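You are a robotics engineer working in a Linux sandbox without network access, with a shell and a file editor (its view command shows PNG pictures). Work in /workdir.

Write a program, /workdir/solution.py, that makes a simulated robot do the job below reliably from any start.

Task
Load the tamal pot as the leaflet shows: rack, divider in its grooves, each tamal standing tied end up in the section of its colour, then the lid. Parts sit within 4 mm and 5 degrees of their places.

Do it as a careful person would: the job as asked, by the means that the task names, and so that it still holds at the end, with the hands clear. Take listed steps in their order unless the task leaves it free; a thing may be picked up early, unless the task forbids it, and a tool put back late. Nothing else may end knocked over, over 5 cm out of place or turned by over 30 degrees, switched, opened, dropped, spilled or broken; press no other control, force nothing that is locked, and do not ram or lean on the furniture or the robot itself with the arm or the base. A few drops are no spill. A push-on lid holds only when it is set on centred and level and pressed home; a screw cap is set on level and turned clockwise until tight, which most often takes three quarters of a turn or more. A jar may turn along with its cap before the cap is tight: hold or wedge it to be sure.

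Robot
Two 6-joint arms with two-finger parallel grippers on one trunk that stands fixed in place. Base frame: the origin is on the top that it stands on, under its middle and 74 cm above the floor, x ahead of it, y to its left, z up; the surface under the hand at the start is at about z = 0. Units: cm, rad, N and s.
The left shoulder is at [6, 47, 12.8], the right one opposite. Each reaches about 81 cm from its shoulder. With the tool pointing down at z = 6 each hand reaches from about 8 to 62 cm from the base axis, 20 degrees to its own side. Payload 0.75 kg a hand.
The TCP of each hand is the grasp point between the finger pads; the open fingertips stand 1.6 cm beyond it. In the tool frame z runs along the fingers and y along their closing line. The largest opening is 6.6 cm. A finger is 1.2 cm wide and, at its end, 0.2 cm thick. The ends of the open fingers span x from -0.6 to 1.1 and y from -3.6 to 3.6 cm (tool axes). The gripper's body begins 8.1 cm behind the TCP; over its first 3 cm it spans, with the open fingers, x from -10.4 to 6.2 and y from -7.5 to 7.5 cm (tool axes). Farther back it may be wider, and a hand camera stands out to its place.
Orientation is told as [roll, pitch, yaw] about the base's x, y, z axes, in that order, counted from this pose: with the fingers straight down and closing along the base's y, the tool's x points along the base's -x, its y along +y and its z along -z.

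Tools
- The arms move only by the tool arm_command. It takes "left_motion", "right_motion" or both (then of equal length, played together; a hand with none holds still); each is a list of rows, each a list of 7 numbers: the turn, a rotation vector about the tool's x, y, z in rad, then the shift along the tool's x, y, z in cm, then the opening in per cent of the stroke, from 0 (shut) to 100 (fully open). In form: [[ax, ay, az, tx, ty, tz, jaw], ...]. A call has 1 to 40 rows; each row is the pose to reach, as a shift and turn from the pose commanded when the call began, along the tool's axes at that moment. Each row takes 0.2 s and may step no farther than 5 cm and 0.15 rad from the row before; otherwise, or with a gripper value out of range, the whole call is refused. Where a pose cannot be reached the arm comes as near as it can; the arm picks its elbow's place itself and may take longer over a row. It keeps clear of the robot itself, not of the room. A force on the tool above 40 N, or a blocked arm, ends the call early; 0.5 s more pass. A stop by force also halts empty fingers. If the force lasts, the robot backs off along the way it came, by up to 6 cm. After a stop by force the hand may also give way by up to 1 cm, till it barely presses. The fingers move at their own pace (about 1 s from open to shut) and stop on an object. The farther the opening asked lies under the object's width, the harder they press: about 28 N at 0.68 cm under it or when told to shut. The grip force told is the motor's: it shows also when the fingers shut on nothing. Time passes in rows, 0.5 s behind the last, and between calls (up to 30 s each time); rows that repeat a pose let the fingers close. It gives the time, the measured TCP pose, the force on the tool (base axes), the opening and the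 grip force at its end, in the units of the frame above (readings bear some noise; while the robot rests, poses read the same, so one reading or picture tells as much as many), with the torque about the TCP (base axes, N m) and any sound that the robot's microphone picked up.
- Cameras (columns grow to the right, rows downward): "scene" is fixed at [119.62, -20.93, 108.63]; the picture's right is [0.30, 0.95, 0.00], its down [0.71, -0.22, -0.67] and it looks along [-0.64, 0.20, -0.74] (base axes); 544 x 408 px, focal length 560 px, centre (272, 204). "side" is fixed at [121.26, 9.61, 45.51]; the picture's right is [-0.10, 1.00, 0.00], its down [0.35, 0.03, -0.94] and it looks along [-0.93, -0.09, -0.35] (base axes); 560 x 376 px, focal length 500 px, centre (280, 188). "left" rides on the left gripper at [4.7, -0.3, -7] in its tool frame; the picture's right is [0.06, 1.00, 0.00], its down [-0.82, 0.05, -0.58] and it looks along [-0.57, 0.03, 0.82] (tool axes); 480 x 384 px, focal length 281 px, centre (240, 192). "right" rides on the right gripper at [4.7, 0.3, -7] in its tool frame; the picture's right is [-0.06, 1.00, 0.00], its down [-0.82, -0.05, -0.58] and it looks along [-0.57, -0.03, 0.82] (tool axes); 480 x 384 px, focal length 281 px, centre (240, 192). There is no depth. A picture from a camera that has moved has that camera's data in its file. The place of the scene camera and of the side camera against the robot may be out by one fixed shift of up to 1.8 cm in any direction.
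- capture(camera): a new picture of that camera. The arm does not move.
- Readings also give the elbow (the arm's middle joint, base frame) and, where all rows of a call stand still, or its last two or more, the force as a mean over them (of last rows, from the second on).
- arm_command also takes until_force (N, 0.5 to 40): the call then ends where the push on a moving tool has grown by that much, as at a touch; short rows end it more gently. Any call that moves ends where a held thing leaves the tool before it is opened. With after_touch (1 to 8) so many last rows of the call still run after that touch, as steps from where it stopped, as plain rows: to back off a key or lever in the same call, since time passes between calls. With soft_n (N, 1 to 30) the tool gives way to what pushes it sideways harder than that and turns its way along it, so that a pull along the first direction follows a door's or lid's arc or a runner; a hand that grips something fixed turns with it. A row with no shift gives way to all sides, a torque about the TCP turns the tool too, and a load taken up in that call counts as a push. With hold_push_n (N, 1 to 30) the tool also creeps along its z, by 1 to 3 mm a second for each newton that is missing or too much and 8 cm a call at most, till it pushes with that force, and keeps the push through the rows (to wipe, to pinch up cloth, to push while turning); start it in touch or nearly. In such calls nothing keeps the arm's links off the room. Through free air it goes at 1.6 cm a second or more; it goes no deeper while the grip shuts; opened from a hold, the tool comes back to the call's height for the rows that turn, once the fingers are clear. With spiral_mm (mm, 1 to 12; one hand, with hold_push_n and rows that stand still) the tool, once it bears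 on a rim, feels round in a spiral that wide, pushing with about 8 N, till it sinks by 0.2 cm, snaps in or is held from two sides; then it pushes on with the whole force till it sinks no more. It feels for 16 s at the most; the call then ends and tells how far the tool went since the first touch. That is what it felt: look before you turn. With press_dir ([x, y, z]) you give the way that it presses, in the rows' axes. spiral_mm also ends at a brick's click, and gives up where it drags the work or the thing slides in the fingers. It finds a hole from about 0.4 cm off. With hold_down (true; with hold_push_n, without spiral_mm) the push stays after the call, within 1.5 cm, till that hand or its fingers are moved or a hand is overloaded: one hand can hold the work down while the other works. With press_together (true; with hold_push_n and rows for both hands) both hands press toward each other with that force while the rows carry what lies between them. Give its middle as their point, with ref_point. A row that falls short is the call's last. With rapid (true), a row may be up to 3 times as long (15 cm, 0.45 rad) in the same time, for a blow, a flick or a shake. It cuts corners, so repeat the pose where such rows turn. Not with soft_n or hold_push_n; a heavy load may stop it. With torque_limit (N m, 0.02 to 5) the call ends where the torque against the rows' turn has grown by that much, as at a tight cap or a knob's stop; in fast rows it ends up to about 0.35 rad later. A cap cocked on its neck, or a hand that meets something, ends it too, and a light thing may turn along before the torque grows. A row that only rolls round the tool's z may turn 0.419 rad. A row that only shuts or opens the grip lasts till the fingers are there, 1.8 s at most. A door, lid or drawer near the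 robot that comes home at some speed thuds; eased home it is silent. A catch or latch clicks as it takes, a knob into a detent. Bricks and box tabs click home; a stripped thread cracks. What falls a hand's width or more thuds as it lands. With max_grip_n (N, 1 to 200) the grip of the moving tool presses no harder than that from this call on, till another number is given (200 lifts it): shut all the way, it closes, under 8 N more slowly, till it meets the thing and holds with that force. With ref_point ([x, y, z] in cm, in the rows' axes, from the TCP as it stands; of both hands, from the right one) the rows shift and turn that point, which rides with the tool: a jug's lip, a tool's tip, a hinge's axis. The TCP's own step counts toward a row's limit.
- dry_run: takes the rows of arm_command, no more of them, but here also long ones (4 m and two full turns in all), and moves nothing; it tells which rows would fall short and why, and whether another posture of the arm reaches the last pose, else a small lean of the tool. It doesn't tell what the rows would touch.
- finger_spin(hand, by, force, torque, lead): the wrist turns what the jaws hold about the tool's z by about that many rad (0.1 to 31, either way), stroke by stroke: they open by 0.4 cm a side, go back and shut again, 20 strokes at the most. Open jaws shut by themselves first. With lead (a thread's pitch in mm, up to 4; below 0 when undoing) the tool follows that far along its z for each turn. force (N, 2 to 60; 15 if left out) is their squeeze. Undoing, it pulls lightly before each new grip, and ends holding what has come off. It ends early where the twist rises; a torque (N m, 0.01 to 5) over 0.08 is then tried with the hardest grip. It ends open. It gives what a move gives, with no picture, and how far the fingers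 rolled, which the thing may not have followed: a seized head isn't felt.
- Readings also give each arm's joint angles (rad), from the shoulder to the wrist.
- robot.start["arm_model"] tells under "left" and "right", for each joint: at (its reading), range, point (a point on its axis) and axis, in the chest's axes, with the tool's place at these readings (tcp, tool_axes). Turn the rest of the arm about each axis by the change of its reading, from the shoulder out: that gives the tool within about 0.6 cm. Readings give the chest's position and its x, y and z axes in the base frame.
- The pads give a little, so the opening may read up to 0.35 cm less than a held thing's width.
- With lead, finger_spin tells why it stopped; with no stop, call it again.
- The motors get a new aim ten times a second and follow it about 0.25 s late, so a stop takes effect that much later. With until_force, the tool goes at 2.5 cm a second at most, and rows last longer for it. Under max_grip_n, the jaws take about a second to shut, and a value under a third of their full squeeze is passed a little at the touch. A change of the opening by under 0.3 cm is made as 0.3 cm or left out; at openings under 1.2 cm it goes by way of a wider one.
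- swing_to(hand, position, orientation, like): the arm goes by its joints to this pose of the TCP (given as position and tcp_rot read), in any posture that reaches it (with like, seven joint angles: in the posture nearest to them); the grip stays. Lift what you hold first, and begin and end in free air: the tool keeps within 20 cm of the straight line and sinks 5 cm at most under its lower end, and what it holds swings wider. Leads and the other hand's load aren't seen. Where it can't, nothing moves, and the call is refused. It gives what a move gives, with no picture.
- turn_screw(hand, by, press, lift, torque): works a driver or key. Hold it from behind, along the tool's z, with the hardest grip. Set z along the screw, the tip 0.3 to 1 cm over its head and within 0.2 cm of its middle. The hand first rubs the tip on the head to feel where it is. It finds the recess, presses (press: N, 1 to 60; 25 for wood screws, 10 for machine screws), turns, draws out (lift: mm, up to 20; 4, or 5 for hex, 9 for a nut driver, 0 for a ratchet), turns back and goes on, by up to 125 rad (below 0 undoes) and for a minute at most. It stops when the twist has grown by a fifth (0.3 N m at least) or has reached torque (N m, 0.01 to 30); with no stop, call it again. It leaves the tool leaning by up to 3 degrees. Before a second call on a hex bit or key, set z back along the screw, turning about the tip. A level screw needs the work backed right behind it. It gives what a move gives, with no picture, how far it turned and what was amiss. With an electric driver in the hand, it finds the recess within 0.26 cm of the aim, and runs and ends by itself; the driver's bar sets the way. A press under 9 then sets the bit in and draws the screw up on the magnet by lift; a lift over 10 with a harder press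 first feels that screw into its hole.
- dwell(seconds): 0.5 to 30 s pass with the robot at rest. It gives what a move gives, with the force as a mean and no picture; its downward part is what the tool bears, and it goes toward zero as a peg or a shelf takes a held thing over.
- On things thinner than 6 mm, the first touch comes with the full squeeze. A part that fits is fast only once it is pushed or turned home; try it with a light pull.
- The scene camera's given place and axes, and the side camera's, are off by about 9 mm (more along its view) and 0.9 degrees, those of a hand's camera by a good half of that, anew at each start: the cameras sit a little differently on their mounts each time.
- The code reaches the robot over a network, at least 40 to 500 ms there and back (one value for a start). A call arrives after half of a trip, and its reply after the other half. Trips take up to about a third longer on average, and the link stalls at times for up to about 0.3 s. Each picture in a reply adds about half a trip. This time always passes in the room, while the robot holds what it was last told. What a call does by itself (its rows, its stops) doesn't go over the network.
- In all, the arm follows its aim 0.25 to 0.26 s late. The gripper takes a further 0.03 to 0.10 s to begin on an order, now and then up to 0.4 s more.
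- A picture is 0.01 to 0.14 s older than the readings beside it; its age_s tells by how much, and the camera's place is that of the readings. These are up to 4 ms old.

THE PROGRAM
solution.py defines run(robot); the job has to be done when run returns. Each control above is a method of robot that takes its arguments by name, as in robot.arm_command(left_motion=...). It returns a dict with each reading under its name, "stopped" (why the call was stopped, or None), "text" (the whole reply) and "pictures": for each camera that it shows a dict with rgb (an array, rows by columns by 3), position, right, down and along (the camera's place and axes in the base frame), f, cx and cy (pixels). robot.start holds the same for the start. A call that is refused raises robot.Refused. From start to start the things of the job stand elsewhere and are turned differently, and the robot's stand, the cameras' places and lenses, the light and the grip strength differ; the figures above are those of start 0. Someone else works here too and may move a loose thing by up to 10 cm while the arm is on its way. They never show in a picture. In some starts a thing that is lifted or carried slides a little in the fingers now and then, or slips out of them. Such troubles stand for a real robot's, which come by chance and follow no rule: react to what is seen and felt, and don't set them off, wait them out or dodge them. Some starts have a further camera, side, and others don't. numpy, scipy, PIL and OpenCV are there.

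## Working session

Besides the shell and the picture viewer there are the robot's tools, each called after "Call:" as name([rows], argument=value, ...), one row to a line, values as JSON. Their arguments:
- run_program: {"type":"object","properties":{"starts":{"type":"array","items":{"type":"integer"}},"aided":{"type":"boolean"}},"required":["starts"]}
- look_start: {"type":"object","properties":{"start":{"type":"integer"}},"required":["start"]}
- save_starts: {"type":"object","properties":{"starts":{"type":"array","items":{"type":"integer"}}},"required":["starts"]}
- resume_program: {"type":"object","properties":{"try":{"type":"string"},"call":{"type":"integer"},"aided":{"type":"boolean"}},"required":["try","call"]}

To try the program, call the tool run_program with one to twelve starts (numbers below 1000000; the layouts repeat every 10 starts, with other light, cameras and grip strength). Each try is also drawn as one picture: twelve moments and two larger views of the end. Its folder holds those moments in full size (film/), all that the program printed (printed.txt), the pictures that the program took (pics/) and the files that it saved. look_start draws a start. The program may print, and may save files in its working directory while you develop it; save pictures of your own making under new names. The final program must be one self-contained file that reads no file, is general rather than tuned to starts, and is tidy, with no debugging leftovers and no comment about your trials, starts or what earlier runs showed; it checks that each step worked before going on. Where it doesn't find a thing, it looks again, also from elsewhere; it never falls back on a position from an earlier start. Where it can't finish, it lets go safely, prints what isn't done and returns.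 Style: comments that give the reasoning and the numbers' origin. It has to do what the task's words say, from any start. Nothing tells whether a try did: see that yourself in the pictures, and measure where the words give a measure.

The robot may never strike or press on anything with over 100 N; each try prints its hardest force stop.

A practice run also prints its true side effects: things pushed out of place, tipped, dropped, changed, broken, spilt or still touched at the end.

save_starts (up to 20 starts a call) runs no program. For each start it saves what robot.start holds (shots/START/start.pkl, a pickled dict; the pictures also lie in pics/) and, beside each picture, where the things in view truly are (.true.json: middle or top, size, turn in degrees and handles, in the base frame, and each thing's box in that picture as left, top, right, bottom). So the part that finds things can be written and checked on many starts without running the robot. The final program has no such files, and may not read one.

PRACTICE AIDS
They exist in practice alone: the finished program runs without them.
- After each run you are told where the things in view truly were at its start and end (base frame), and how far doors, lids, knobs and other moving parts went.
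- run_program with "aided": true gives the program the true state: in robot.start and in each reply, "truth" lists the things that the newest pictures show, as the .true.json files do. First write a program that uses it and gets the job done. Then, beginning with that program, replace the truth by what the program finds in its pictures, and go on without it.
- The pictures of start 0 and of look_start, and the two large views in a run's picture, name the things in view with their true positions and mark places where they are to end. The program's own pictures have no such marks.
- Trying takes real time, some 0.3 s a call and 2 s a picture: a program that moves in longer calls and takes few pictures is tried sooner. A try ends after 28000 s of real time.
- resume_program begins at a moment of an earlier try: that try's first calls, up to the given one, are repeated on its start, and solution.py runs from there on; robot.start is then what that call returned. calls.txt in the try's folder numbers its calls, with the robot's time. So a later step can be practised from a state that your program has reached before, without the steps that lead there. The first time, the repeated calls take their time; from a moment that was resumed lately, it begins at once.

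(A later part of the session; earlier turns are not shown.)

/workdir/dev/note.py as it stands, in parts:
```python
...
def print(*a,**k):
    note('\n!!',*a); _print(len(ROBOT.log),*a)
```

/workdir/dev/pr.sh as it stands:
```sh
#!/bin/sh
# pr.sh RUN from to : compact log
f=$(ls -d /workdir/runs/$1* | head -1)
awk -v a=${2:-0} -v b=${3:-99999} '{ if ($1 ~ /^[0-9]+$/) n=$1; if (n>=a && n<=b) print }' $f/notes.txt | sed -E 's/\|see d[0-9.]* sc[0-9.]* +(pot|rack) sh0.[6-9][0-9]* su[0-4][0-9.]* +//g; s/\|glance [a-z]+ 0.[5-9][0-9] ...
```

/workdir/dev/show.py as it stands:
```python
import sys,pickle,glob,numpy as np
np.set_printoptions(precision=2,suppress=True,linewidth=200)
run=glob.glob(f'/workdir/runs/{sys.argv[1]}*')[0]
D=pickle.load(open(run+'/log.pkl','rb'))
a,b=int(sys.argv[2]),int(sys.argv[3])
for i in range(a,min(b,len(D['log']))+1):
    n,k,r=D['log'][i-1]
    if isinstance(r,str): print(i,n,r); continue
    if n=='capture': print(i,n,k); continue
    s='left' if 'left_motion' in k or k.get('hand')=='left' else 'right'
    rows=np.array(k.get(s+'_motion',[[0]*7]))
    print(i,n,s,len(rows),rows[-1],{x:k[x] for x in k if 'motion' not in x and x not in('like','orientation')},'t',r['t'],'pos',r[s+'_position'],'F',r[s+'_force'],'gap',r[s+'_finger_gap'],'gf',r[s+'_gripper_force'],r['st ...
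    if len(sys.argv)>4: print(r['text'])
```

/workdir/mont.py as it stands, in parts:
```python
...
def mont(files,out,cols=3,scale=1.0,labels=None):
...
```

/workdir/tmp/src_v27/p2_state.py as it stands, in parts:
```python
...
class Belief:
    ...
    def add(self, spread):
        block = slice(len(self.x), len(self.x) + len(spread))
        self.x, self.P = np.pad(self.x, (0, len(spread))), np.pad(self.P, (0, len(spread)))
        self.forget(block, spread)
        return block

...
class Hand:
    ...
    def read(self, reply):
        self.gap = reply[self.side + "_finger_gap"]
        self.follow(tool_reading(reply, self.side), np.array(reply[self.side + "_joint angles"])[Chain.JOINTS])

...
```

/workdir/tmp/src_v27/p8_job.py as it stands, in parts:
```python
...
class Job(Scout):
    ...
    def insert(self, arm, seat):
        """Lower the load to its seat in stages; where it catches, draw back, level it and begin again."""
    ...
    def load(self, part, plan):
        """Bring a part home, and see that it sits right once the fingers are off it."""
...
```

```bash
cd /workdir && python dev/show.py 028_start3 213 226 | cut -c1-250; ls runs/028_start3/ runs/028_start3/pics | head -30
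```

```text
213 arm_command left 4 [-0.   -0.    0.   -0.04  0.07 -0.08  0.  ] {} t 421.1 pos [22.85, -0.64, 25.68] F [0.1, -0.7, -0.8] gap 2.7 gf 4.6  []
214 arm_command left 20 [-0.01 -0.   -0.02  1.7   0.48 10.11  0.  ] {'until_force': 18} t 427.6 pos [22.87, -0.54, 15.5] F [-0.7, 1.7, -1.1] gap 2.7 gf 4.3  []
215 capture {'camera': 'right'}
216 capture {'camera': 'left'}
217 arm_command left 4 [ 0.   -0.03 -0.    0.33  0.09  0.27  0.  ] {} t 430.7 pos [22.95, -0.36, 14.91] F [1.8, -2.9, -0.8] gap 2.7 gf 5.1  []
218 arm_command left 7 [ 0.   -0.    0.    0.28 -0.02  1.16  0.  ] {} t 432.8 pos [23.0, -0.42, 14.17] F [1.9, -1.5, 1.7] gap 2.7 gf 4.7  []
219 arm_command left 5 [ 0.  0.  0.  0. -0.  0.  0.] {} t 434.5 pos [22.98, -0.47, 14.16] F [1.5, -1.9, 2.0] gap 2.7 gf 4.7  []
220 arm_command left 5 [ 0.  0.  0.  0. -0.  0.  0.] {} t 436.1 pos [22.96, -0.45, 14.16] F [0.1, -1.1, 1.0] gap 2.7 gf 4.8  []
221 arm_command left 5 [ 0.  0.  0.  0. -0.  0.  0.] {} t 437.9 pos [22.95, -0.45, 14.15] F [-0.3, -1.5, 1.6] gap 2.7 gf 4.8  []
222 arm_command left 5 [ 0.  0.  0.  0. -0.  0.  0.] {} t 439.6 pos [22.9, -0.45, 14.13] F [0.9, -1.6, 1.5] gap 2.7 gf 5.1  []
223 capture {'camera': 'right'}
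224 capture {'camera': 'left'}
225 arm_command left 26 [  0.01  -0.01   0.01  -2.34  -0.51 -11.13   0.  ] {} t 447.0 pos [22.85, -0.4, 25.25] F [0.7, -2.9, 0.7] gap 2.7 gf 5.1  []
226 capture {'camera': 'right'}
runs/028_start3/:
calls.txt
film
film.png
log.pkl
notes.txt
pics
printed.txt
solution.py

runs/028_start3/pics:
000_left.json
000_left.png
000_right.json
000_right.png
000_scene.json
000_scene.png
000_side.json
000_side.png
006_right.json
006_right.png
009_right.json
009_right.png
011_right.json
011_right.png
014_right.json
014_right.png
017_right.json
017_right.png
019_right.json
```

```bash
cd /workdir && export OPENBLAS_NUM_THREADS=1; time SC=1.5 COLS=2 python dev/replay.py 028_start3 215 216 223 224 > tmp/replay.txt 2>&1; tail -3 tmp/replay.txt | cut -c1-300
```

```text
221 |land [-0.06  0.2   0.38]
222 |land [-0.02  0.16  0.36]
224 |see d0.05 sc0.70  pot sh0.89 su1.3  |see d0.17 sc0.43  pot sh0.49 su3.5  |gap 2.7 |load sc0.40 ang2 [0.18 0.   0.26] green tamal sh0.53 su0.8  green tamal sh0.40 su0.5  |at [ 4.69 -3.4   3.58] tilt [-0.34  1.28] yaw -179.8 [0.9, -1.6, 1.5] |CAUGHT
real	1m14.992s
user	1m13.985s
sys	0m1.617s
```

View /workdir/tmp/m.png

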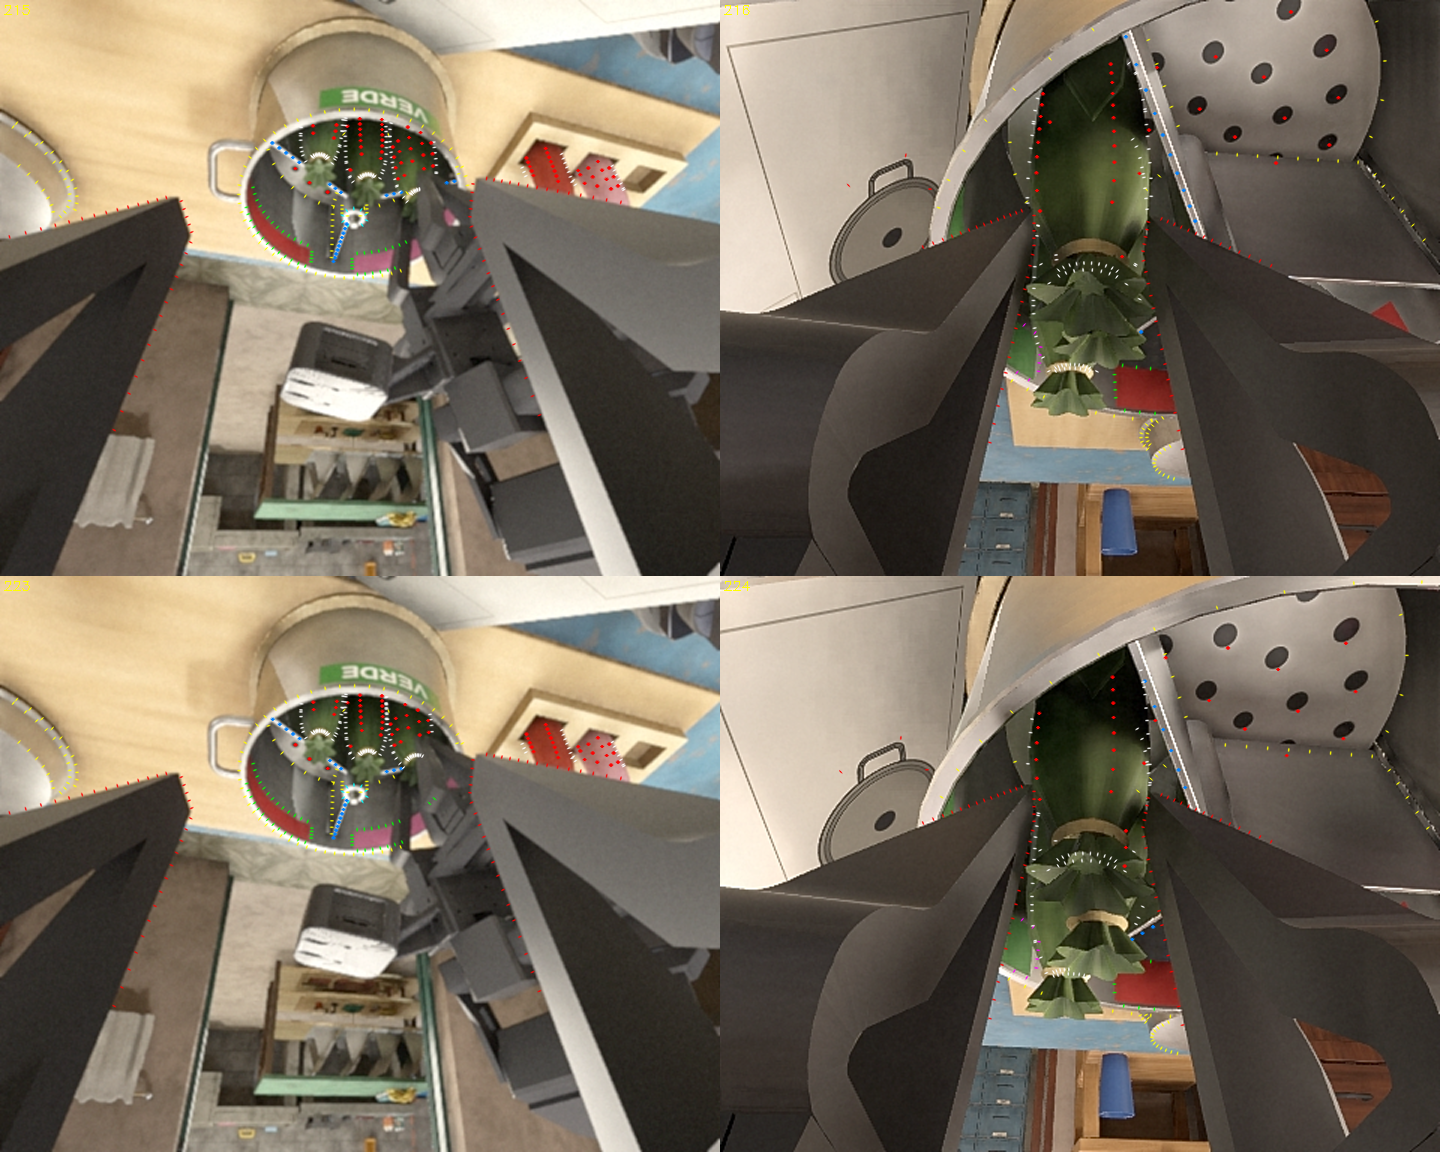

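```bash
cd /workdir && cat > dev/lands.py <<'E'
import re,glob,sys,numpy as np
np.set_printoptions(precision=2,suppress=True,linewidth=200)
num=lambda s:np.array([float(x) for x in s.split()])
for run in sorted(sum((glob.glob(f'/workdir/runs/{a}*') for a in sys.argv[1:]),[])):
    txt=open(run+'/notes.txt').read(); out=[]
    for seg in txt.split('\n== ')[1:]:
        if 'tamal' not in seg[:14] or 'RESCUE' in seg[:8]: continue
        l=re.findall(r'\|land \[([^\]]*)\]',seg); a=re.findall(r'\|at \[([^\]]*)\]',seg); h=re.findall(r'\|home \[([^\]]*)\]',seg)
        if not l: continue
        out.append('%s%d:%.2f/%.2f/%s%s'%(seg[0],len(l),num(l[-1])[2],num(a[-1])[2]-3.04,'%.2f'%(num(h[-1])[2]-3.04) if h else '-','C'*seg.count('CAUGHT')))
    print(run[-10:],' '.join(out))
E
python dev/lands.py 027 028
```

```text
027_start2 g4:0.15/0.10/0.07 g2:0.13/0.12/0.13 g6:0.14/0.20/0.13 r1:0.08/0.07/0.05 r9:0.16/0.16/0.12 r2:-0.14/0.18/0.07 p2:0.08/0.05/0.02 p1:0.13/0.16/0.12 p1:0.07/0.12/0.10
027_start3 g1:0.11/0.17/0.02 g4:0.12/0.15/0.11 g10:0.37/0.38/0.09C r5:0.28/0.30/0.07 r4:0.10/0.13/0.08 r2:0.08/0.10/0.09 p5:0.20/0.19/0.13 p5:0.18/0.21/0.14 p10:0.16/0.15/0.06
027_start5 g5:0.20/0.33/0.08 g2:0.14/0.14/0.11 g1:0.07/0.17/0.11 r1:0.13/0.09/0.09 r3:0.13/0.15/0.06 r4:-0.00/-0.03/-0.04 p2:0.03/0.07/0.08 p1:0.12/0.16/0.11 p1:0.11/0.13/0.06
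027_start6 g1:0.13/0.13/0.06 g2:0.09/0.09/0.13 g5:0.14/0.36/0.14 r5:0.27/0.28/0.09 r8:0.16/0.14/0.11 r1:0.10/0.15/0.11 p5:0.15/0.15/0.14 p2:0.09/0.19/0.06 p5:0.16/0.28/0.09
027_start7 g10:0.24/0.17/0.10 g6:0.14/0.20/0.07 g3:0.15/0.12/0.04 r10:0.18/0.09/0.09 r5:0.18/0.13/0.11 r5:0.18/0.13/0.14 p2:0.07/0.05/0.15 p5:0.19/0.19/0.09 p1:0.12/0.13/0.10
027_start8 g5:0.20/0.18/0.13 g10:0.26/0.19/0.15 g5:0.18/0.18/0.08 r10:0.20/0.13/0.11 r5:0.20/0.14/0.13 r5:0.23/0.33/0.14 p1:0.06/0.00/0.09 p5:0.17/0.23/0.15 p5:0.19/0.13/0.11
028_start2 g2:0.09/0.09/0.05 g10:0.25/0.32/0.07 g1:0.13/0.11/0.07 r1:-0.01/0.06/0.03 r3:0.15/0.17/0.10 r2:0.06/0.13/0.08 p1:0.04/0.05/0.09 p1:0.07/0.14/0.10 p5:0.10/0.10/0.10
028_start3 g5:0.17/0.27/0.03 g2:0.13/0.14/0.05 g5:0.36/1.66/-CC g10:0.38/0.52/-CC g5:0.17/0.20/0.08 r2:0.06/0.09/0.04C r4:0.08/0.15/0.09 r8:0.15/0.19/0.13 p5:0.10/0.07/0.09 p5:0.19/0.24/0.12
028_start4 g1:0.14/0.17/0.03 g1:-0.00/0.04/0.24 g2:0.10/0.10/0.06 r1:0.09/0.08/0.07 r5:0.21/0.31/0.07 r5:0.21/1.52/-CC r5:0.19/0.59/-CC r7:-0.01/0.18/0.09 p5:0.20/0.13/0.06 p1:0.10/0.20/0.13 p10:0.17/0.17/0.11
028_start6 g3:0.14/0.16/0.06 g2:0.13/0.12/0.13 g5:0.12/0.11/0.10 r5:0.30/0.35/0.10C r4:0.14/0.17/0.11 r16:0.18/0.11/0.09C p1:0.06/0.16/0.12 p1:0.13/0.13/0.10 p1:0.08/0.13/0.09
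028_start7 g10:0.20/0.13/0.07 g5:0.14/0.15/0.12 g2:0.14/0.16/0.07 r5:0.18/0.10/0.08 r9:0.14/0.12/0.11 r5:0.15/0.13/0.14 p2:0.03/0.05/0.15 p2:0.13/0.08/0.11 p1:0.11/0.12/0.09
028_start9 g5:0.22/0.36/0.12 g15:0.20/0.23/0.10C g10:0.24/0.20/0.11 r5:0.16/0.14/0.10 r5:0.18/0.30/0.09 r5:0.16/0.34/0.07 p2:0.14/0.07/0.09 p1:0.10/0.11/0.17 p1:0.15/0.19/0.10
```

```bash
cd /workdir && W=200 sh dev/pr.sh 028_start3 345 420 | head -50;  W=200 sh dev/pr.sh 028_start3 600 700 | head -70
```

```text
345 |see d0.39 sc0.23 sh0.28 su3.9 REJ |see d0.32 sc0.72 sh0.85 su0.5 |see d0.12 sc0.56 sh0.69 su0.6 
347 |see d0.35 sc0.18 pink tamal NO |see d0.25 sc0.72 sh0.81 su0.5 |see d0.11 sc0.57 sh0.76 su0.8 
349 |see d0.36 sc0.23 sh0.55 su4.3 |see d0.18 sc0.67 sh0.72 su3.3 |see d0.12 sc0.62 sh0.86 su2.5 
351 |see d0.26 sc0.29 sh0.43 su1.7 |see d0.12 sc0.73 sh0.74 su4.5 |see d0.09 sc0.62 sh0.87 su1.3 |hunt green tamal sc0.71 [15.45 19.88 2.1 ] axis [-0.59 -0.56 0.58] 
== RESCUE green tamal risk 10.6 left lean 45 at 6.2 tool [ 0.33 -0.06 -0.94] end [47.41 -8.67 1.2 ] 0.0 [ 0.18 -0.68 -0.71]
355 |see d0.54 sc0.64 sh0.91 su2.8 
358 |see d0.16 sc0.72 sh0.89 su1.5 
360 |gap 2.96
362 |gap 2.96 |load sc0.67 ang1 [ 0.08 -0.03 0.1 ] sh0.73 su2.1 
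363 |load sc0.69 ang1 [-0. -0. -0.] sh0.78 su0.6 
365 |load sc0.67 ang0 [-0. -0. -0.] sh0.76 su0.9 
366 |see d0.40 sc0.70 sh0.80 su2.4 
370 |see d0.16 sc0.69 sh0.77 su1.3 
374 |glance leaflet 0.75
377 |see d0.28 sc0.18 pot NO |see d0.37 sc0.00 red tamal NO |see d0.42 sc0.00 red tamal NO
379 |see d0.35 sc0.04 pot NO |see d0.46 sc0.00 red tamal NO |see d0.48 sc0.00 red tamal NO
381 |see d0.34 sc0.19 pot NO |see d0.44 sc0.00 red tamal NO |see d0.47 sc0.00 red tamal NO
383 |see d0.19 sc0.00 red tamal NO |see d0.31 sc0.00 red tamal NO |hunt green tamal sc0.68 [47.51 -8.43 1.53] axis [-0.02 -0.01 1. ]
385 |see d0.15 sc0.52 sh0.82 su0.5 |see d0.15 sc0.49 sh0.63 su1.5 
== green tamal risk 7.7 right yaw 30 lean 15 seat 0 [47.41 -8.51 1.53]
390 |see d0.38 sc0.52 sh0.64 su3.2 
393 |see d0.18 sc0.62 sh0.56 su0.9 
395 |gap 2.51
397 |gap 2.51 |load sc0.68 ang1 [0.03 0. 0.09] sh0.67 su2.8 
TROUBLE 
!! the right arm finds no free way.
398 |load sc0.68 ang0 [-0. -0. -0.] sh0.65 su0.6 
399 |see d0.21 sc0.51 sh0.43 su3.4 
402 |see d0.20 sc0.57 sh0.38 su2.2 
408 |glance leaflet 0.77
410 |see d0.29 sc0.19 pot NO |see d0.40 sc0.00 red tamal NO |see d0.43 sc0.00 red tamal NO
412 |see d0.35 sc0.13 pot NO |see d0.47 sc0.00 red tamal NO |see d0.48 sc0.00 red tamal NO
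414 |see d0.33 sc0.19 pot NO |see d0.44 sc0.00 red tamal NO |see d0.46 sc0.00 red tamal NO
416 |see d0.17 sc0.00 red tamal NO |see d0.30 sc0.00 red tamal NO |hunt green tamal sc0.66 [47.69 -8.48 1.41] axis [-0.01 0.02 1. ]
419 |see d0.15 sc0.50 sh0.75 su0.3 |see d0.15 sc0.47 sh0.66 su0.6 
== green tamal risk 7.9 right yaw 36 lean 15 seat 0 [47.65 -8.33 1.41]
600 |see d0.25 sc0.34 sh0.67 su1.7 
603 |see d0.10 sc0.44 sh0.78 su1.1 
605 |gap 2.66
607 |gap 2.66 |load sc0.29 ang4 [ 0.05 0. -0.22] sh0.77 su1.5 
610 |gap 2.66 |load sc0.53 ang1 [ 0.02 -0. 0.1 ] sh0.87 su2.8 sh0.79 su1.7 |at [-1.67 -3.68 14.07] tilt [-2.24 1.67] yaw -120.5 [-1.3, 4.6, -2.6]
612 |to [-1.95 -3.38 4.3 ]
615 |gap 2.66 |load sc0.36 ang0 [ 0.05 0.01 -0.22] sh0.62 su0.6 sh0.81 su1.6 |at [-2. -3.47 4.1 ] tilt [0.25 0.37] yaw -119.8 [-0.2, 1.4, -2.2]
616 |land [0.04 0.1 0.19]
617 |land [0.09 0.16 0.19]
618 |land [ 0.01 -0. 0.21]
619 |land [0.08 0.03 0.2 ]
620 |land [-0.07 0.07 0.19]
622 |gap 2.66 |load sc0.36 ang0 [-0.02 0. -0.1 ] sh0.63 su1.1 sh0.86 su2.1 |at [-1.92 -3.24 3.28] tilt [-0.11 -0.08] yaw -119.5 [-1.2, 1.2, -0.1]
626 |see d0.23 sc0.41 sh0.71 su0.8 |see d0.16 sc0.46 sh0.73 su1.6 |home [-1.96 -3.3 3.16] tilt [ 0.37 -0.22] yaw -120.0
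== pink tamal risk 3.8 left yaw -135 lean 15 seat 60 [ 8.36 13.53 1.23]
631 |see d0.25 sc0.20 pink tamal NO 
TROUBLE 
!! the pink tamal is no longer where it was.
633 |glance leaflet 0.73
635 |see d0.40 sc0.56 pot sh0.49 su1.7 
639 |see d0.29 sc0.24 pot NO
641 |see d0.37 sc0.09 pot NO |hunt pink tamal sc0.31 [ 9.51 14.27 9.1 ] axis [-0.03 0.03 -1. ] 
== RESCUE pink tamal risk 31.4 left lean 135 at 2.3 tool [-0.37 -0.6 -0.71] end [47.41 -3.67 2.7 ] 90.0 [-0. -0.71 -0.71]
646 |see d0.41 sc0.44 sh0.61 su1.9 
649 |see d0.29 sc0.52 sh0.59 su1.5 
652 |gap 0.0 
TROUBLE 
!! the fingers didn't close on the pink tamal.
655 |glance leaflet 0.75
661 |see d0.29 sc0.25 pot NO
663 |see d0.38 sc0.07 pot NO |hunt pink tamal sc0.36 [ 9.47 14.59 9.04] axis [-0.01 -0.04 -1. ] 
== RESCUE pink tamal risk 31.4 left lean 135 at 2.3 tool [-0.43 -0.59 -0.68] end [47.41 -3.67 2.7 ] 90.0 [-0. -0.71 -0.71]
668 |see d0.41 sc0.42 sh0.61 su2.4 
673 |see d0.28 sc0.57 sh0.56 su1.2 
676 |gap 0.0 
TROUBLE 
!! the fingers didn't close on the pink tamal.
679 |glance leaflet 0.75
685 |see d0.29 sc0.24 pot NO
687 |see d0.38 sc0.07 pot NO |hunt pink tamal sc0.32 [ 9.08 14.41 8.54] axis [ 0.05 -0.02 -1. ] 
== RESCUE pink tamal risk 31.6 left lean 135 at 2.3 tool [-0.45 -0.53 -0.72] end [47.41 -3.67 2.7 ] 90.0 [-0. -0.71 -0.71]
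692 |see d0.41 sc0.51 sh0.56 su2.4 
695 |see d0.29 sc0.56 sh0.64 su2.0 
699 |gap 0.0 
TROUBLE 
!! the fingers didn't close on the pink tamal.
```

```bash
cd /workdir && cat mont.py; ls runs/028_start3/pics | awk -F_ '$1>=596 && $1<=650' | grep png | tr '\n' ' '; python - <<'E'
import cv2,sys,glob
sys.path.insert(0,'/workdir')
from mont import mont
fs=[glob.glob(f'/workdir/runs/028_start3/pics/{n}_*.png')[0] for n in (600,607,631,635,637,641)]
mont([cv2.imread(f) for f in fs],'/workdir/tmp/m.png',3,1,[f[-14:] for f in fs])
E
```

```text
import sys,cv2,numpy as np
def mont(files,out,cols=3,scale=1.0,labels=None):
    ims=[cv2.imread(f) if isinstance(f,str) else f for f in files]
    ims=[cv2.resize(i,None,fx=scale,fy=scale,interpolation=cv2.INTER_CUBIC if scale>1 else cv2.INTER_AREA) for i in ims]
    h=max(i.shape[0] for i in ims); w=max(i.shape[1] for i in ims)
    rows=(len(ims)+cols-1)//cols
    M=np.zeros((rows*h,cols*w,3),np.uint8)
    for k,i in enumerate(ims):
        r,c=divmod(k,cols); M[r*h:r*h+i.shape[0],c*w:c*w+i.shape[1]]=i
        lab=labels[k] if labels else (files[k].replace('/pics','')[-28:] if isinstance(files[k],str) else str(k))
        cv2.putText(M,lab,(c*w+3,r*h+14),cv2.FONT_HERSHEY_SIMPLEX,0.45,(0,255,255),1)
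    cv2.imwrite(out,M)
if __name__=='__main__':
    mont(sys.argv[4:],sys.argv[1],int(sys.argv[2]),float(sys.argv[3]))
597_right.png 598_left.png 601_right.png 602_left.png 603_scene.png 605_right.png 607_left.png 611_left.png 615_left.png 618_right.png 619_left.png 625_right.png 626_left.png 633_right.png 634_left.png 638_right.png 639_left.png 640_scene.png 642_right.png 644_left.png 647_left.png Traceback (most recent call last):
  File "<stdin>", line 4, in <module>
IndexError: list index out of range
```

View /workdir/tmp/m.png

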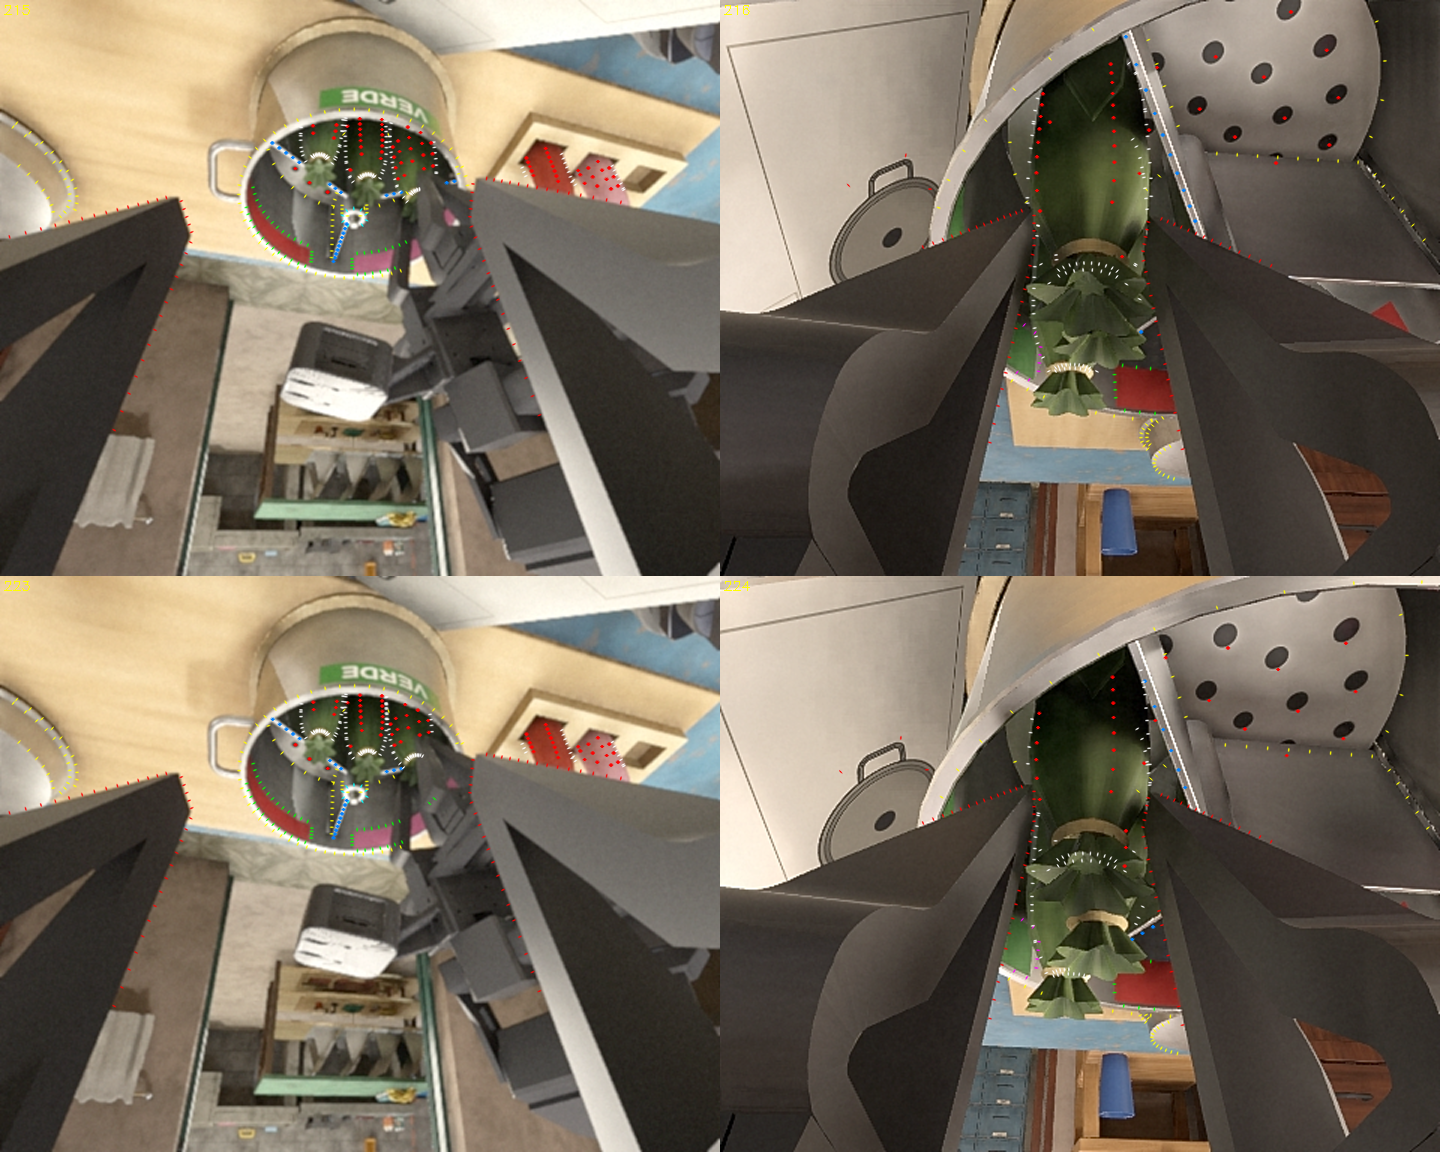

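```bash
cd /workdir && cat > dev/pics.py <<'E'
"""pics.py RUN calls... : montage of the logged pictures"""
import sys,pickle,glob,os,cv2,numpy as np
sys.path.insert(0,'/workdir'); from mont import mont
run=glob.glob(f'/workdir/runs/{sys.argv[1]}*')[0]
D=pickle.load(open(run+'/log.pkl','rb'))
ims,labs=[],[]
for a in sys.argv[2:]:
    n,k,r=D['log'][int(a)-1]
    if n!='capture': print(a,n); continue
    ims.append(np.ascontiguousarray(r['pictures'][k['camera']]['rgb'][...,::-1])); labs.append(a+' '+k['camera'])
mont(ims,'/workdir/tmp/m.png',min(len(ims),int(os.environ.get('COLS',3))),float(os.environ.get('SC',1)),labs)
E
python dev/pics.py 028_start3 600 607 631 635 639 641
```

```text
(no output)
```

View /workdir/tmp/m.png

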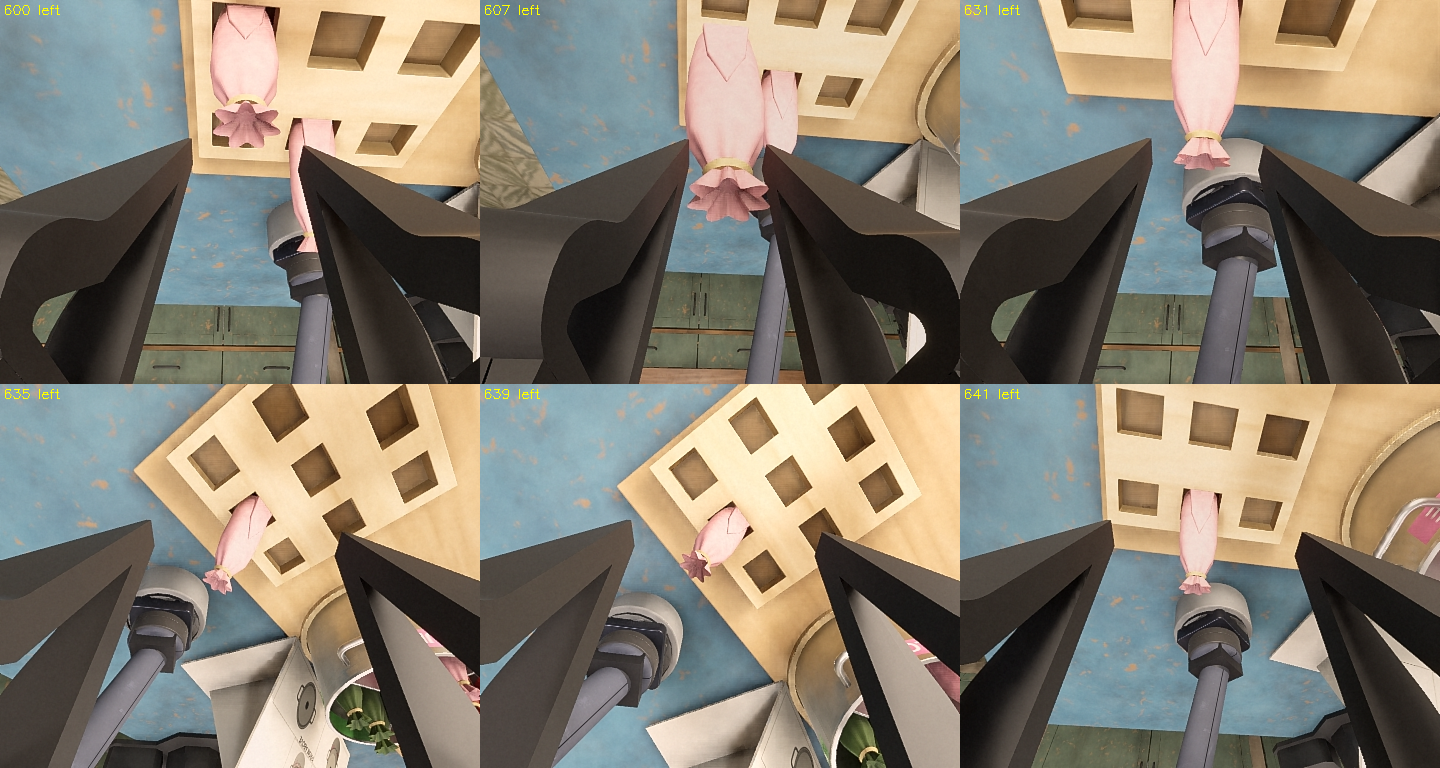

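```bash
cd /workdir && cat dev/state.py dev/evalset.py | head -120; python - <<'E'
import pickle,numpy as np,cv2
np.set_printoptions(precision=2,suppress=True,linewidth=200)
D=pickle.load(open('/workdir/runs/028_start3/log.pkl','rb'))
C=np.array([0.85,-1.35,0.5])
def px(n,pts):
    rgb=D['log'][n-1][2]['pictures']['left']['rgb'].astype(np.float32)/255
    b=cv2.GaussianBlur(rgb,(0,0),1.0); l=np.log(b+.02)
    for name,(x,y) in pts.items(): print(n,name,(b[y,x]*255).round(),'blush %.2f warm %.2f'%(l[y,x]@C,l[y,x,0]-l[y,x,2]))
px(631,dict(pink=(245,70),pink2=(225,70),pink3=(268,70),pink4=(245,20),frill=(243,155),wood=(350,45),board=(150,80),blue=(50,100),pocket=(375,15)))
px(635,dict(pink=(243,145),wood=(300,60),board=(440,170),pocket=(320,85)))
E
```

```text
"""state.get(RUN, n): replays a logged try up to call n with its own solution (or src) and gives (G, job, log)"""
import sys,pickle,glob,os,io,contextlib,numpy as np
class End(BaseException): pass
class Refused(Exception): pass
def side_of(k): return 'left' if 'left_motion' in k or k.get('hand')=='left' else 'right'
class Mock:
    Refused=Refused
    def __init__(s,D,upto,hook=None): s.D=D; s.start=D['start']; s.log=[]; s.upto=upto; s.last=D['start']; s.hook=hook; s.extra=0
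    def __getattr__(s,name):
        def call(**kw):
            L=s.D['log']
            if s.hook: s.hook()
            if len(s.log)>=min(s.upto,len(L)): raise End
            if name=='capture':
                while len(s.log)<len(L) and L[len(s.log)][0]!='capture':
                    s.log.append(L[len(s.log)])
                    if not isinstance(s.log[-1][2],str): s.last=s.log[-1][2]
                if len(s.log)>=len(L): raise End
            n,k,r=L[len(s.log)]
            if name!='capture' and n=='capture' and s.extra<12:
                s.extra+=1; return dict(s.last,stopped=None)
            s.extra=0
            if n!=name or k.get('camera')!=kw.get('camera'): print('DIVERGED at',len(s.log)+1,n,name,file=sys.stderr); raise End
            s.log.append((n,k,r))
            if isinstance(r,str): raise Refused(r)
            if name!='capture': s.last=r
            return r
        return call
def load(name,src=None):
    run=glob.glob(f'/workdir/runs/{name}*')[0]
    D=pickle.load(open(run+'/log.pkl','rb')); src=src or run+'/solution.py'
    G={}; exec(compile(open(src).read().split('# ---- development wrapper')[0],src,'exec'),G)
    return G,D
def get(name,upto=10**6,src=None,quiet=True):
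    G,D=load(name,src)
    G['ECHO']=not quiet; M=G['ROBOT']=Mock(D,upto); job=G['Job'](M)
    with contextlib.redirect_stdout(io.StringIO() if quiet else sys.stdout):
        try:
            if hasattr(job,"begin"): job.begin()
            job.work()
        except End: pass
        except G['Failed'] as e: print('failed',e,file=sys.stderr)
    return G,job,D
import sys,numpy as np,pickle,collections,cv2,os,types; sys.path.insert(0,'/workdir'); from mont import mont
G={}; exec(compile(open('/workdir/solution.py').read().split('# ---- development wrapper')[0],'solution.py','exec'),G)
G['note']=lambda *a:None
Pose=G['Pose']; S=pickle.load(open('tmp/set0.pkl','rb'))+pickle.load(open('tmp/set1.pkl','rb'))
def build(s):
    B=G['Belief'](); things=[]
    for name,p,tray in s['things']:
        t=G['Tamal'](name.split()[0]) if 'tamal' in name else G[name.capitalize()](name); t.in_tray=tray
        t.frame=G['Frame'](B,Pose(*p),G['spread_of'](0.2,1,2),None if tray or 'tamal' not in name else G['Frame'](B,Pose(),G['spread_of'](0.001,0.001,0.001))); things.append(t)
    hand=G['Frame'](B,Pose(*s['cam'])@Pose(*s['local']).inverse(),G['spread_of'](0.01,0.01,0.01)); hand.gap=s['gap']
    cam=G['Frame'](B,Pose(*s['local']),G['spread_of'](0.01,0.01,0.01),hand)
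    pic=G['Picture'](s['data'],cam,G['Fingers'](hand))
    arm=types.SimpleNamespace(fingers=None,hand=types.SimpleNamespace(q=0,gap=0),balls=lambda q,g:s['balls'])
    return G['Sight'](B,things,[arm]),pic,things[s['target']]
if __name__=='__main__':
    R=collections.defaultdict(list); rows=[]
    for i,s in enumerate(S):
        sight,pic,t=build(s); p0=t.pose
        sc,pose=sight.search(pic,t,p0,0.6,0); sh,su=sight.fit(pic,t,pose)
        R[s['run'][-1],s['phase']].append((sc,sh,su,np.linalg.norm(t.pose([0,0,9])-p0([0,0,9])))); rows.append((sh,i,s['run'],s['n'],t.name,s['phase'],round(sc,2)))
    for k,v in sorted(R.items()):
        v=np.array(v); print(k,len(v),'score',np.percentile(v[:,0],[0,10,50]).round(2),'share',np.percentile(v[:,1],[0,10,50,90]).round(2),'su',np.percentile(v[:,2],[50,100]).round(1),'move',np.percentile(v[:,3],[50,100]).round(2))
    want=[int(a) for a in sys.argv[1:]] or [r[1] for r in sorted(rows) if r[0]>0][:8]
    ims=[]
    for i in want:
        sight,pic,t=build(S[i]); sc,pose=sight.search(pic,t,t.pose,0.6,0); sh,su=sight.fit(pic,t,pose); pairs=sight.measure(pic,t,t.pose,2.0)
        o=sight.visible(pic,t,t.pose); at,n,d=sight.drawn(pic,o,t.pose); at=at[pic.clear(at)]
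        c=at.mean(0) if len(at) else pic.centre; h=max(40,np.abs(at-c).max()+15) if len(at) else 100; k=200/h
        M=np.float32([[k,0,200-k*c[0]],[0,k,200-k*c[1]]]); im=cv2.warpAffine((pic.rgb[...,::-1]**0.8*255).astype(np.uint8),M,(400,400),flags=cv2.INTER_CUBIC)
        hk=cv2.warpAffine(pic.husk(t.number),M,(400,400)); 
        for cn in cv2.findContours((hk>0.5).astype(np.uint8),cv2.RETR_LIST,cv2.CHAIN_APPROX_NONE)[0]: im[cn[:,0,1],cn[:,0,0]]=(255,255,255)
        for a in at: cv2.circle(im,tuple(np.int32((a-c)*k+200)),2,(255,0,0),-1)
        for a in pairs['found']: cv2.circle(im,tuple(np.int32((a-c)*k+200)),2,(0,255,255),-1)
        ims.append((im,'%d %s %s sc%.2f sh%.2f'%(i,S[i]['run'][-1],t.colour,sc,sh)))
    mont([i for i,_ in ims],'/workdir/tmp/m.png',4,1,[l for _,l in ims])
631 pink [250. 225. 215.] blush 0.06 warm 0.15
631 pink2 [249. 223. 213.] blush 0.07 warm 0.15
631 pink3 [249. 222. 211.] blush 0.07 warm 0.16
631 pink4 [251. 224. 213.] blush 0.07 warm 0.16
631 frill [171. 115. 114.] blush 0.32 warm 0.39
631 wood [197. 159. 103.] blush -0.03 warm 0.63
631 board [211. 172. 124.] blush 0.01 warm 0.51
631 blue [132. 163. 172.] blush -0.14 warm -0.26
631 pocket [100.  71.  44.] blush 0.05 warm 0.76
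635 pink [252. 224. 214.] blush 0.08 warm 0.16
635 wood [239. 202. 150.] blush -0.00 warm 0.45
635 board [239. 202. 150.] blush -0.01 warm 0.45
635 pocket [128.  92.  57.] blush 0.04 warm 0.76
```

```bash
cd /workdir && python - <<'E'
import pickle,numpy as np,cv2,glob
D=pickle.load(open('/workdir/runs/028_start3/log.pkl','rb'))
r=D['log'][630][2]
print(r.keys()); print(r['truth'] if 'truth' in r else None)
print(r['pictures']['left'].keys())
E
ls shots | tr '\n' ' '; du -sh runs/* | tr '\n' ' '; df -h . | tail -1
```

```text
dict_keys(['stopped', 'text', 'taken', 'truth', 'pictures'])
[{'name': 'steaming rack', 'centre': [27.9, -1.1, 7.9], 'size': [15.5, 15.3, 12.5], 'yaw': 134.0, 'tilt': 0, 'foot_top_z': [1.6, 14.1]}, {'name': 'pot divider', 'centre': [25.8, -0.6, 8.8], 'size': [14.6, 12.7, 9.2], 'yaw': -105.0, 'tilt': 0, 'foot_top_z': [4.2, 13.4]}, {'name': 'green tamal', 'centre': [21.7, -1.8, 9.4], 'size': [3.6, 2.8, 10.4], 'yaw': 74.0, 'tilt': 0, 'foot_top_z': [4.2, 14.6]}, {'name': 'green tamal', 'centre': [27.2, -7.0, 9.4], 'size': [3.6, 2.8, 10.4], 'yaw': -136.0, 'tilt': 0, 'foot_top_z': [4.2, 14.6]}, {'name': 'green tamal', 'centre': [25.1, -3.9, 9.4], 'size': [3.6, 2.8, 10.4], 'yaw': -136.0, 'tilt': 0, 'foot_top_z': [4.2, 14.6]}, {'name': 'red tamal', 'centre': [33.4, 0.9, 9.4], 'size': [3.6, 2.8, 10.4], 'yaw': 162.0, 'tilt': 0, 'foot_top_z': [4.2, 14.6]}, {'name': 'red tamal', 'centre': [31.8, -2.1, 9.4], 'size': [3.6, 2.8, 10.4], 'yaw': 163.0, 'tilt': 0, 'foot_top_z': [4.2, 14.6]}, {'name': 'red tamal', 'centre': [31.7, -5.8, 9.4], 'size': [3.6, 2.8, 10.4], 'yaw': 165.0, 'tilt': 0, 'foot_top_z': [4.2, 14.6]}, {'name': 'pink tamal', 'centre': [30.0, 4.2, 9.4], 'size': [3.6, 2.8, 10.4], 'yaw': -80.0, 'tilt': 0, 'foot_top_z': [4.2, 14.6]}, {'name': 'pink tamal',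 'centre': [26.8, 2.5, 9.4], 'size': [3.6, 2.8, 10.4], 'yaw': -75.0, 'tilt': 0, 'foot_top_z': [4.2, 14.6]}, {'name': 'pink tamal', 'centre': [7.3, 13.0, 6.3], 'size': [3.6, 2.8, 10.4], 'yaw': 135.0, 'tilt': 26, 'foot_top_z': [1.0, 11.6]}, {'name': 'domed lid', 'centre': [62.8, -16.8, 5.0], 'size': [17.8, 17.8, 7.5], 'yaw': 135.0, 'tilt': 0, 'foot_top_z': [1.2, 8.7]}, {'name': 'leaflet', 'centre': [20.4, -27.0, 13.9], 'size': [42.0, 19.3, 26.5], 'yaw': 121.0, 'tilt': 2, 'foot_top_z': [0.0, 27.8]}, {'name': 'tamal pot', 'centre': [27.9, -1.1, 7.0], 'size': [23.2, 17.2, 11.5], 'yaw': 135.0, 'tilt': 0, 'foot_top_z': [1.2, 12.7]}, {'name': 'tamal work board', 'centre': [36.4, -0.4, 1.5], 'size': [80.0, 33.0, 3.0], 'yaw': 135.0, 'tilt': 0, 'foot_top_z': [0.0, 3.0]}]
dict_keys(['position', 'right', 'down', 'along', 'f', 'cx', 'cy', 'age_s', 'rgb'])
0 10 11 12 14 15 16 18 19 2 3 4 5 6 7 8 9 155M	runs/018_start0 82M	runs/018_start2 97M	runs/018_start5 99M	runs/024_start2 107M	runs/024_start5 96M	runs/025_start3 281M	runs/025_start6 23M	runs/026_start20 21M	runs/026_start21 25M	runs/026_start22 21M	runs/026_start23 21M	runs/026_start24 21M	runs/026_start25 23M	runs/026_start26 23M	runs/026_start28 6.2M	runs/026_start3 21M	runs/026_start7 21M	runs/026_start8 25M	runs/026_start9 193M	runs/027_start2 180M	runs/027_start3 198M	runs/027_start5 197M	runs/027_start6 175M	runs/027_start7 174M	runs/027_start8 191M	runs/028_start2 298M	runs/028_start3 210M	runs/028_start4 179M	runs/028_start6 165M	runs/028_start7 182M	runs/028_start9 /dev/vda        252G  5.0G   77G   7% /
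```

```bash
cd /workdir && cat > dev/moves.py <<'E'
"""moves.py RUN [name part]: changes of the true poses of things that are not in a hand"""
import sys,pickle,glob,numpy as np
for run in sorted(glob.glob(f'/workdir/runs/{sys.argv[1]}*')):
    D=pickle.load(open(run+'/log.pkl','rb')); print(run[-10:]); seen=set()
    for i,(n,k,r) in enumerate(D['log']):
        if isinstance(r,str) or n!='capture': continue
        for t in r.get('truth',[]):
            if len(sys.argv)>2 and sys.argv[2] not in t['name']: continue
            c=t['centre']
            if t['tilt']>=int(sys.argv[3] if len(sys.argv)>3 else 7):
                key=(t['name'],tuple(np.round(np.array(c)/1.0)),t['tilt']//4)
                if key not in seen: seen.add(key); print('  ',i+1,t['name'],c,'tilt',t['tilt'],'yaw',t['yaw'])
E
python dev/moves.py 028 '' 7
```

```text
028_start2
028_start3
   312 green tamal [11.4, 16.9, 5.6] tilt 57 yaw 134.0
   312 pink tamal [7.3, 13.0, 6.3] tilt 26 yaw 135.0
   332 green tamal [11.2, 17.0, 16.8] tilt 44 yaw 129.0
   338 green tamal [11.5, 16.9, 8.1] tilt 58 yaw 131.0
   343 green tamal [11.5, 16.9, 5.6] tilt 58 yaw 132.0
   362 green tamal [11.4, 17.0, 16.9] tilt 55 yaw 131.0
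   655 pink tamal [8.2, 12.3, 6.3] tilt 29 yaw 143.0
   744 pink tamal [6.7, 13.6, 6.3] tilt 28 yaw 129.0
028_start4
028_start6
028_start7
028_start9
```

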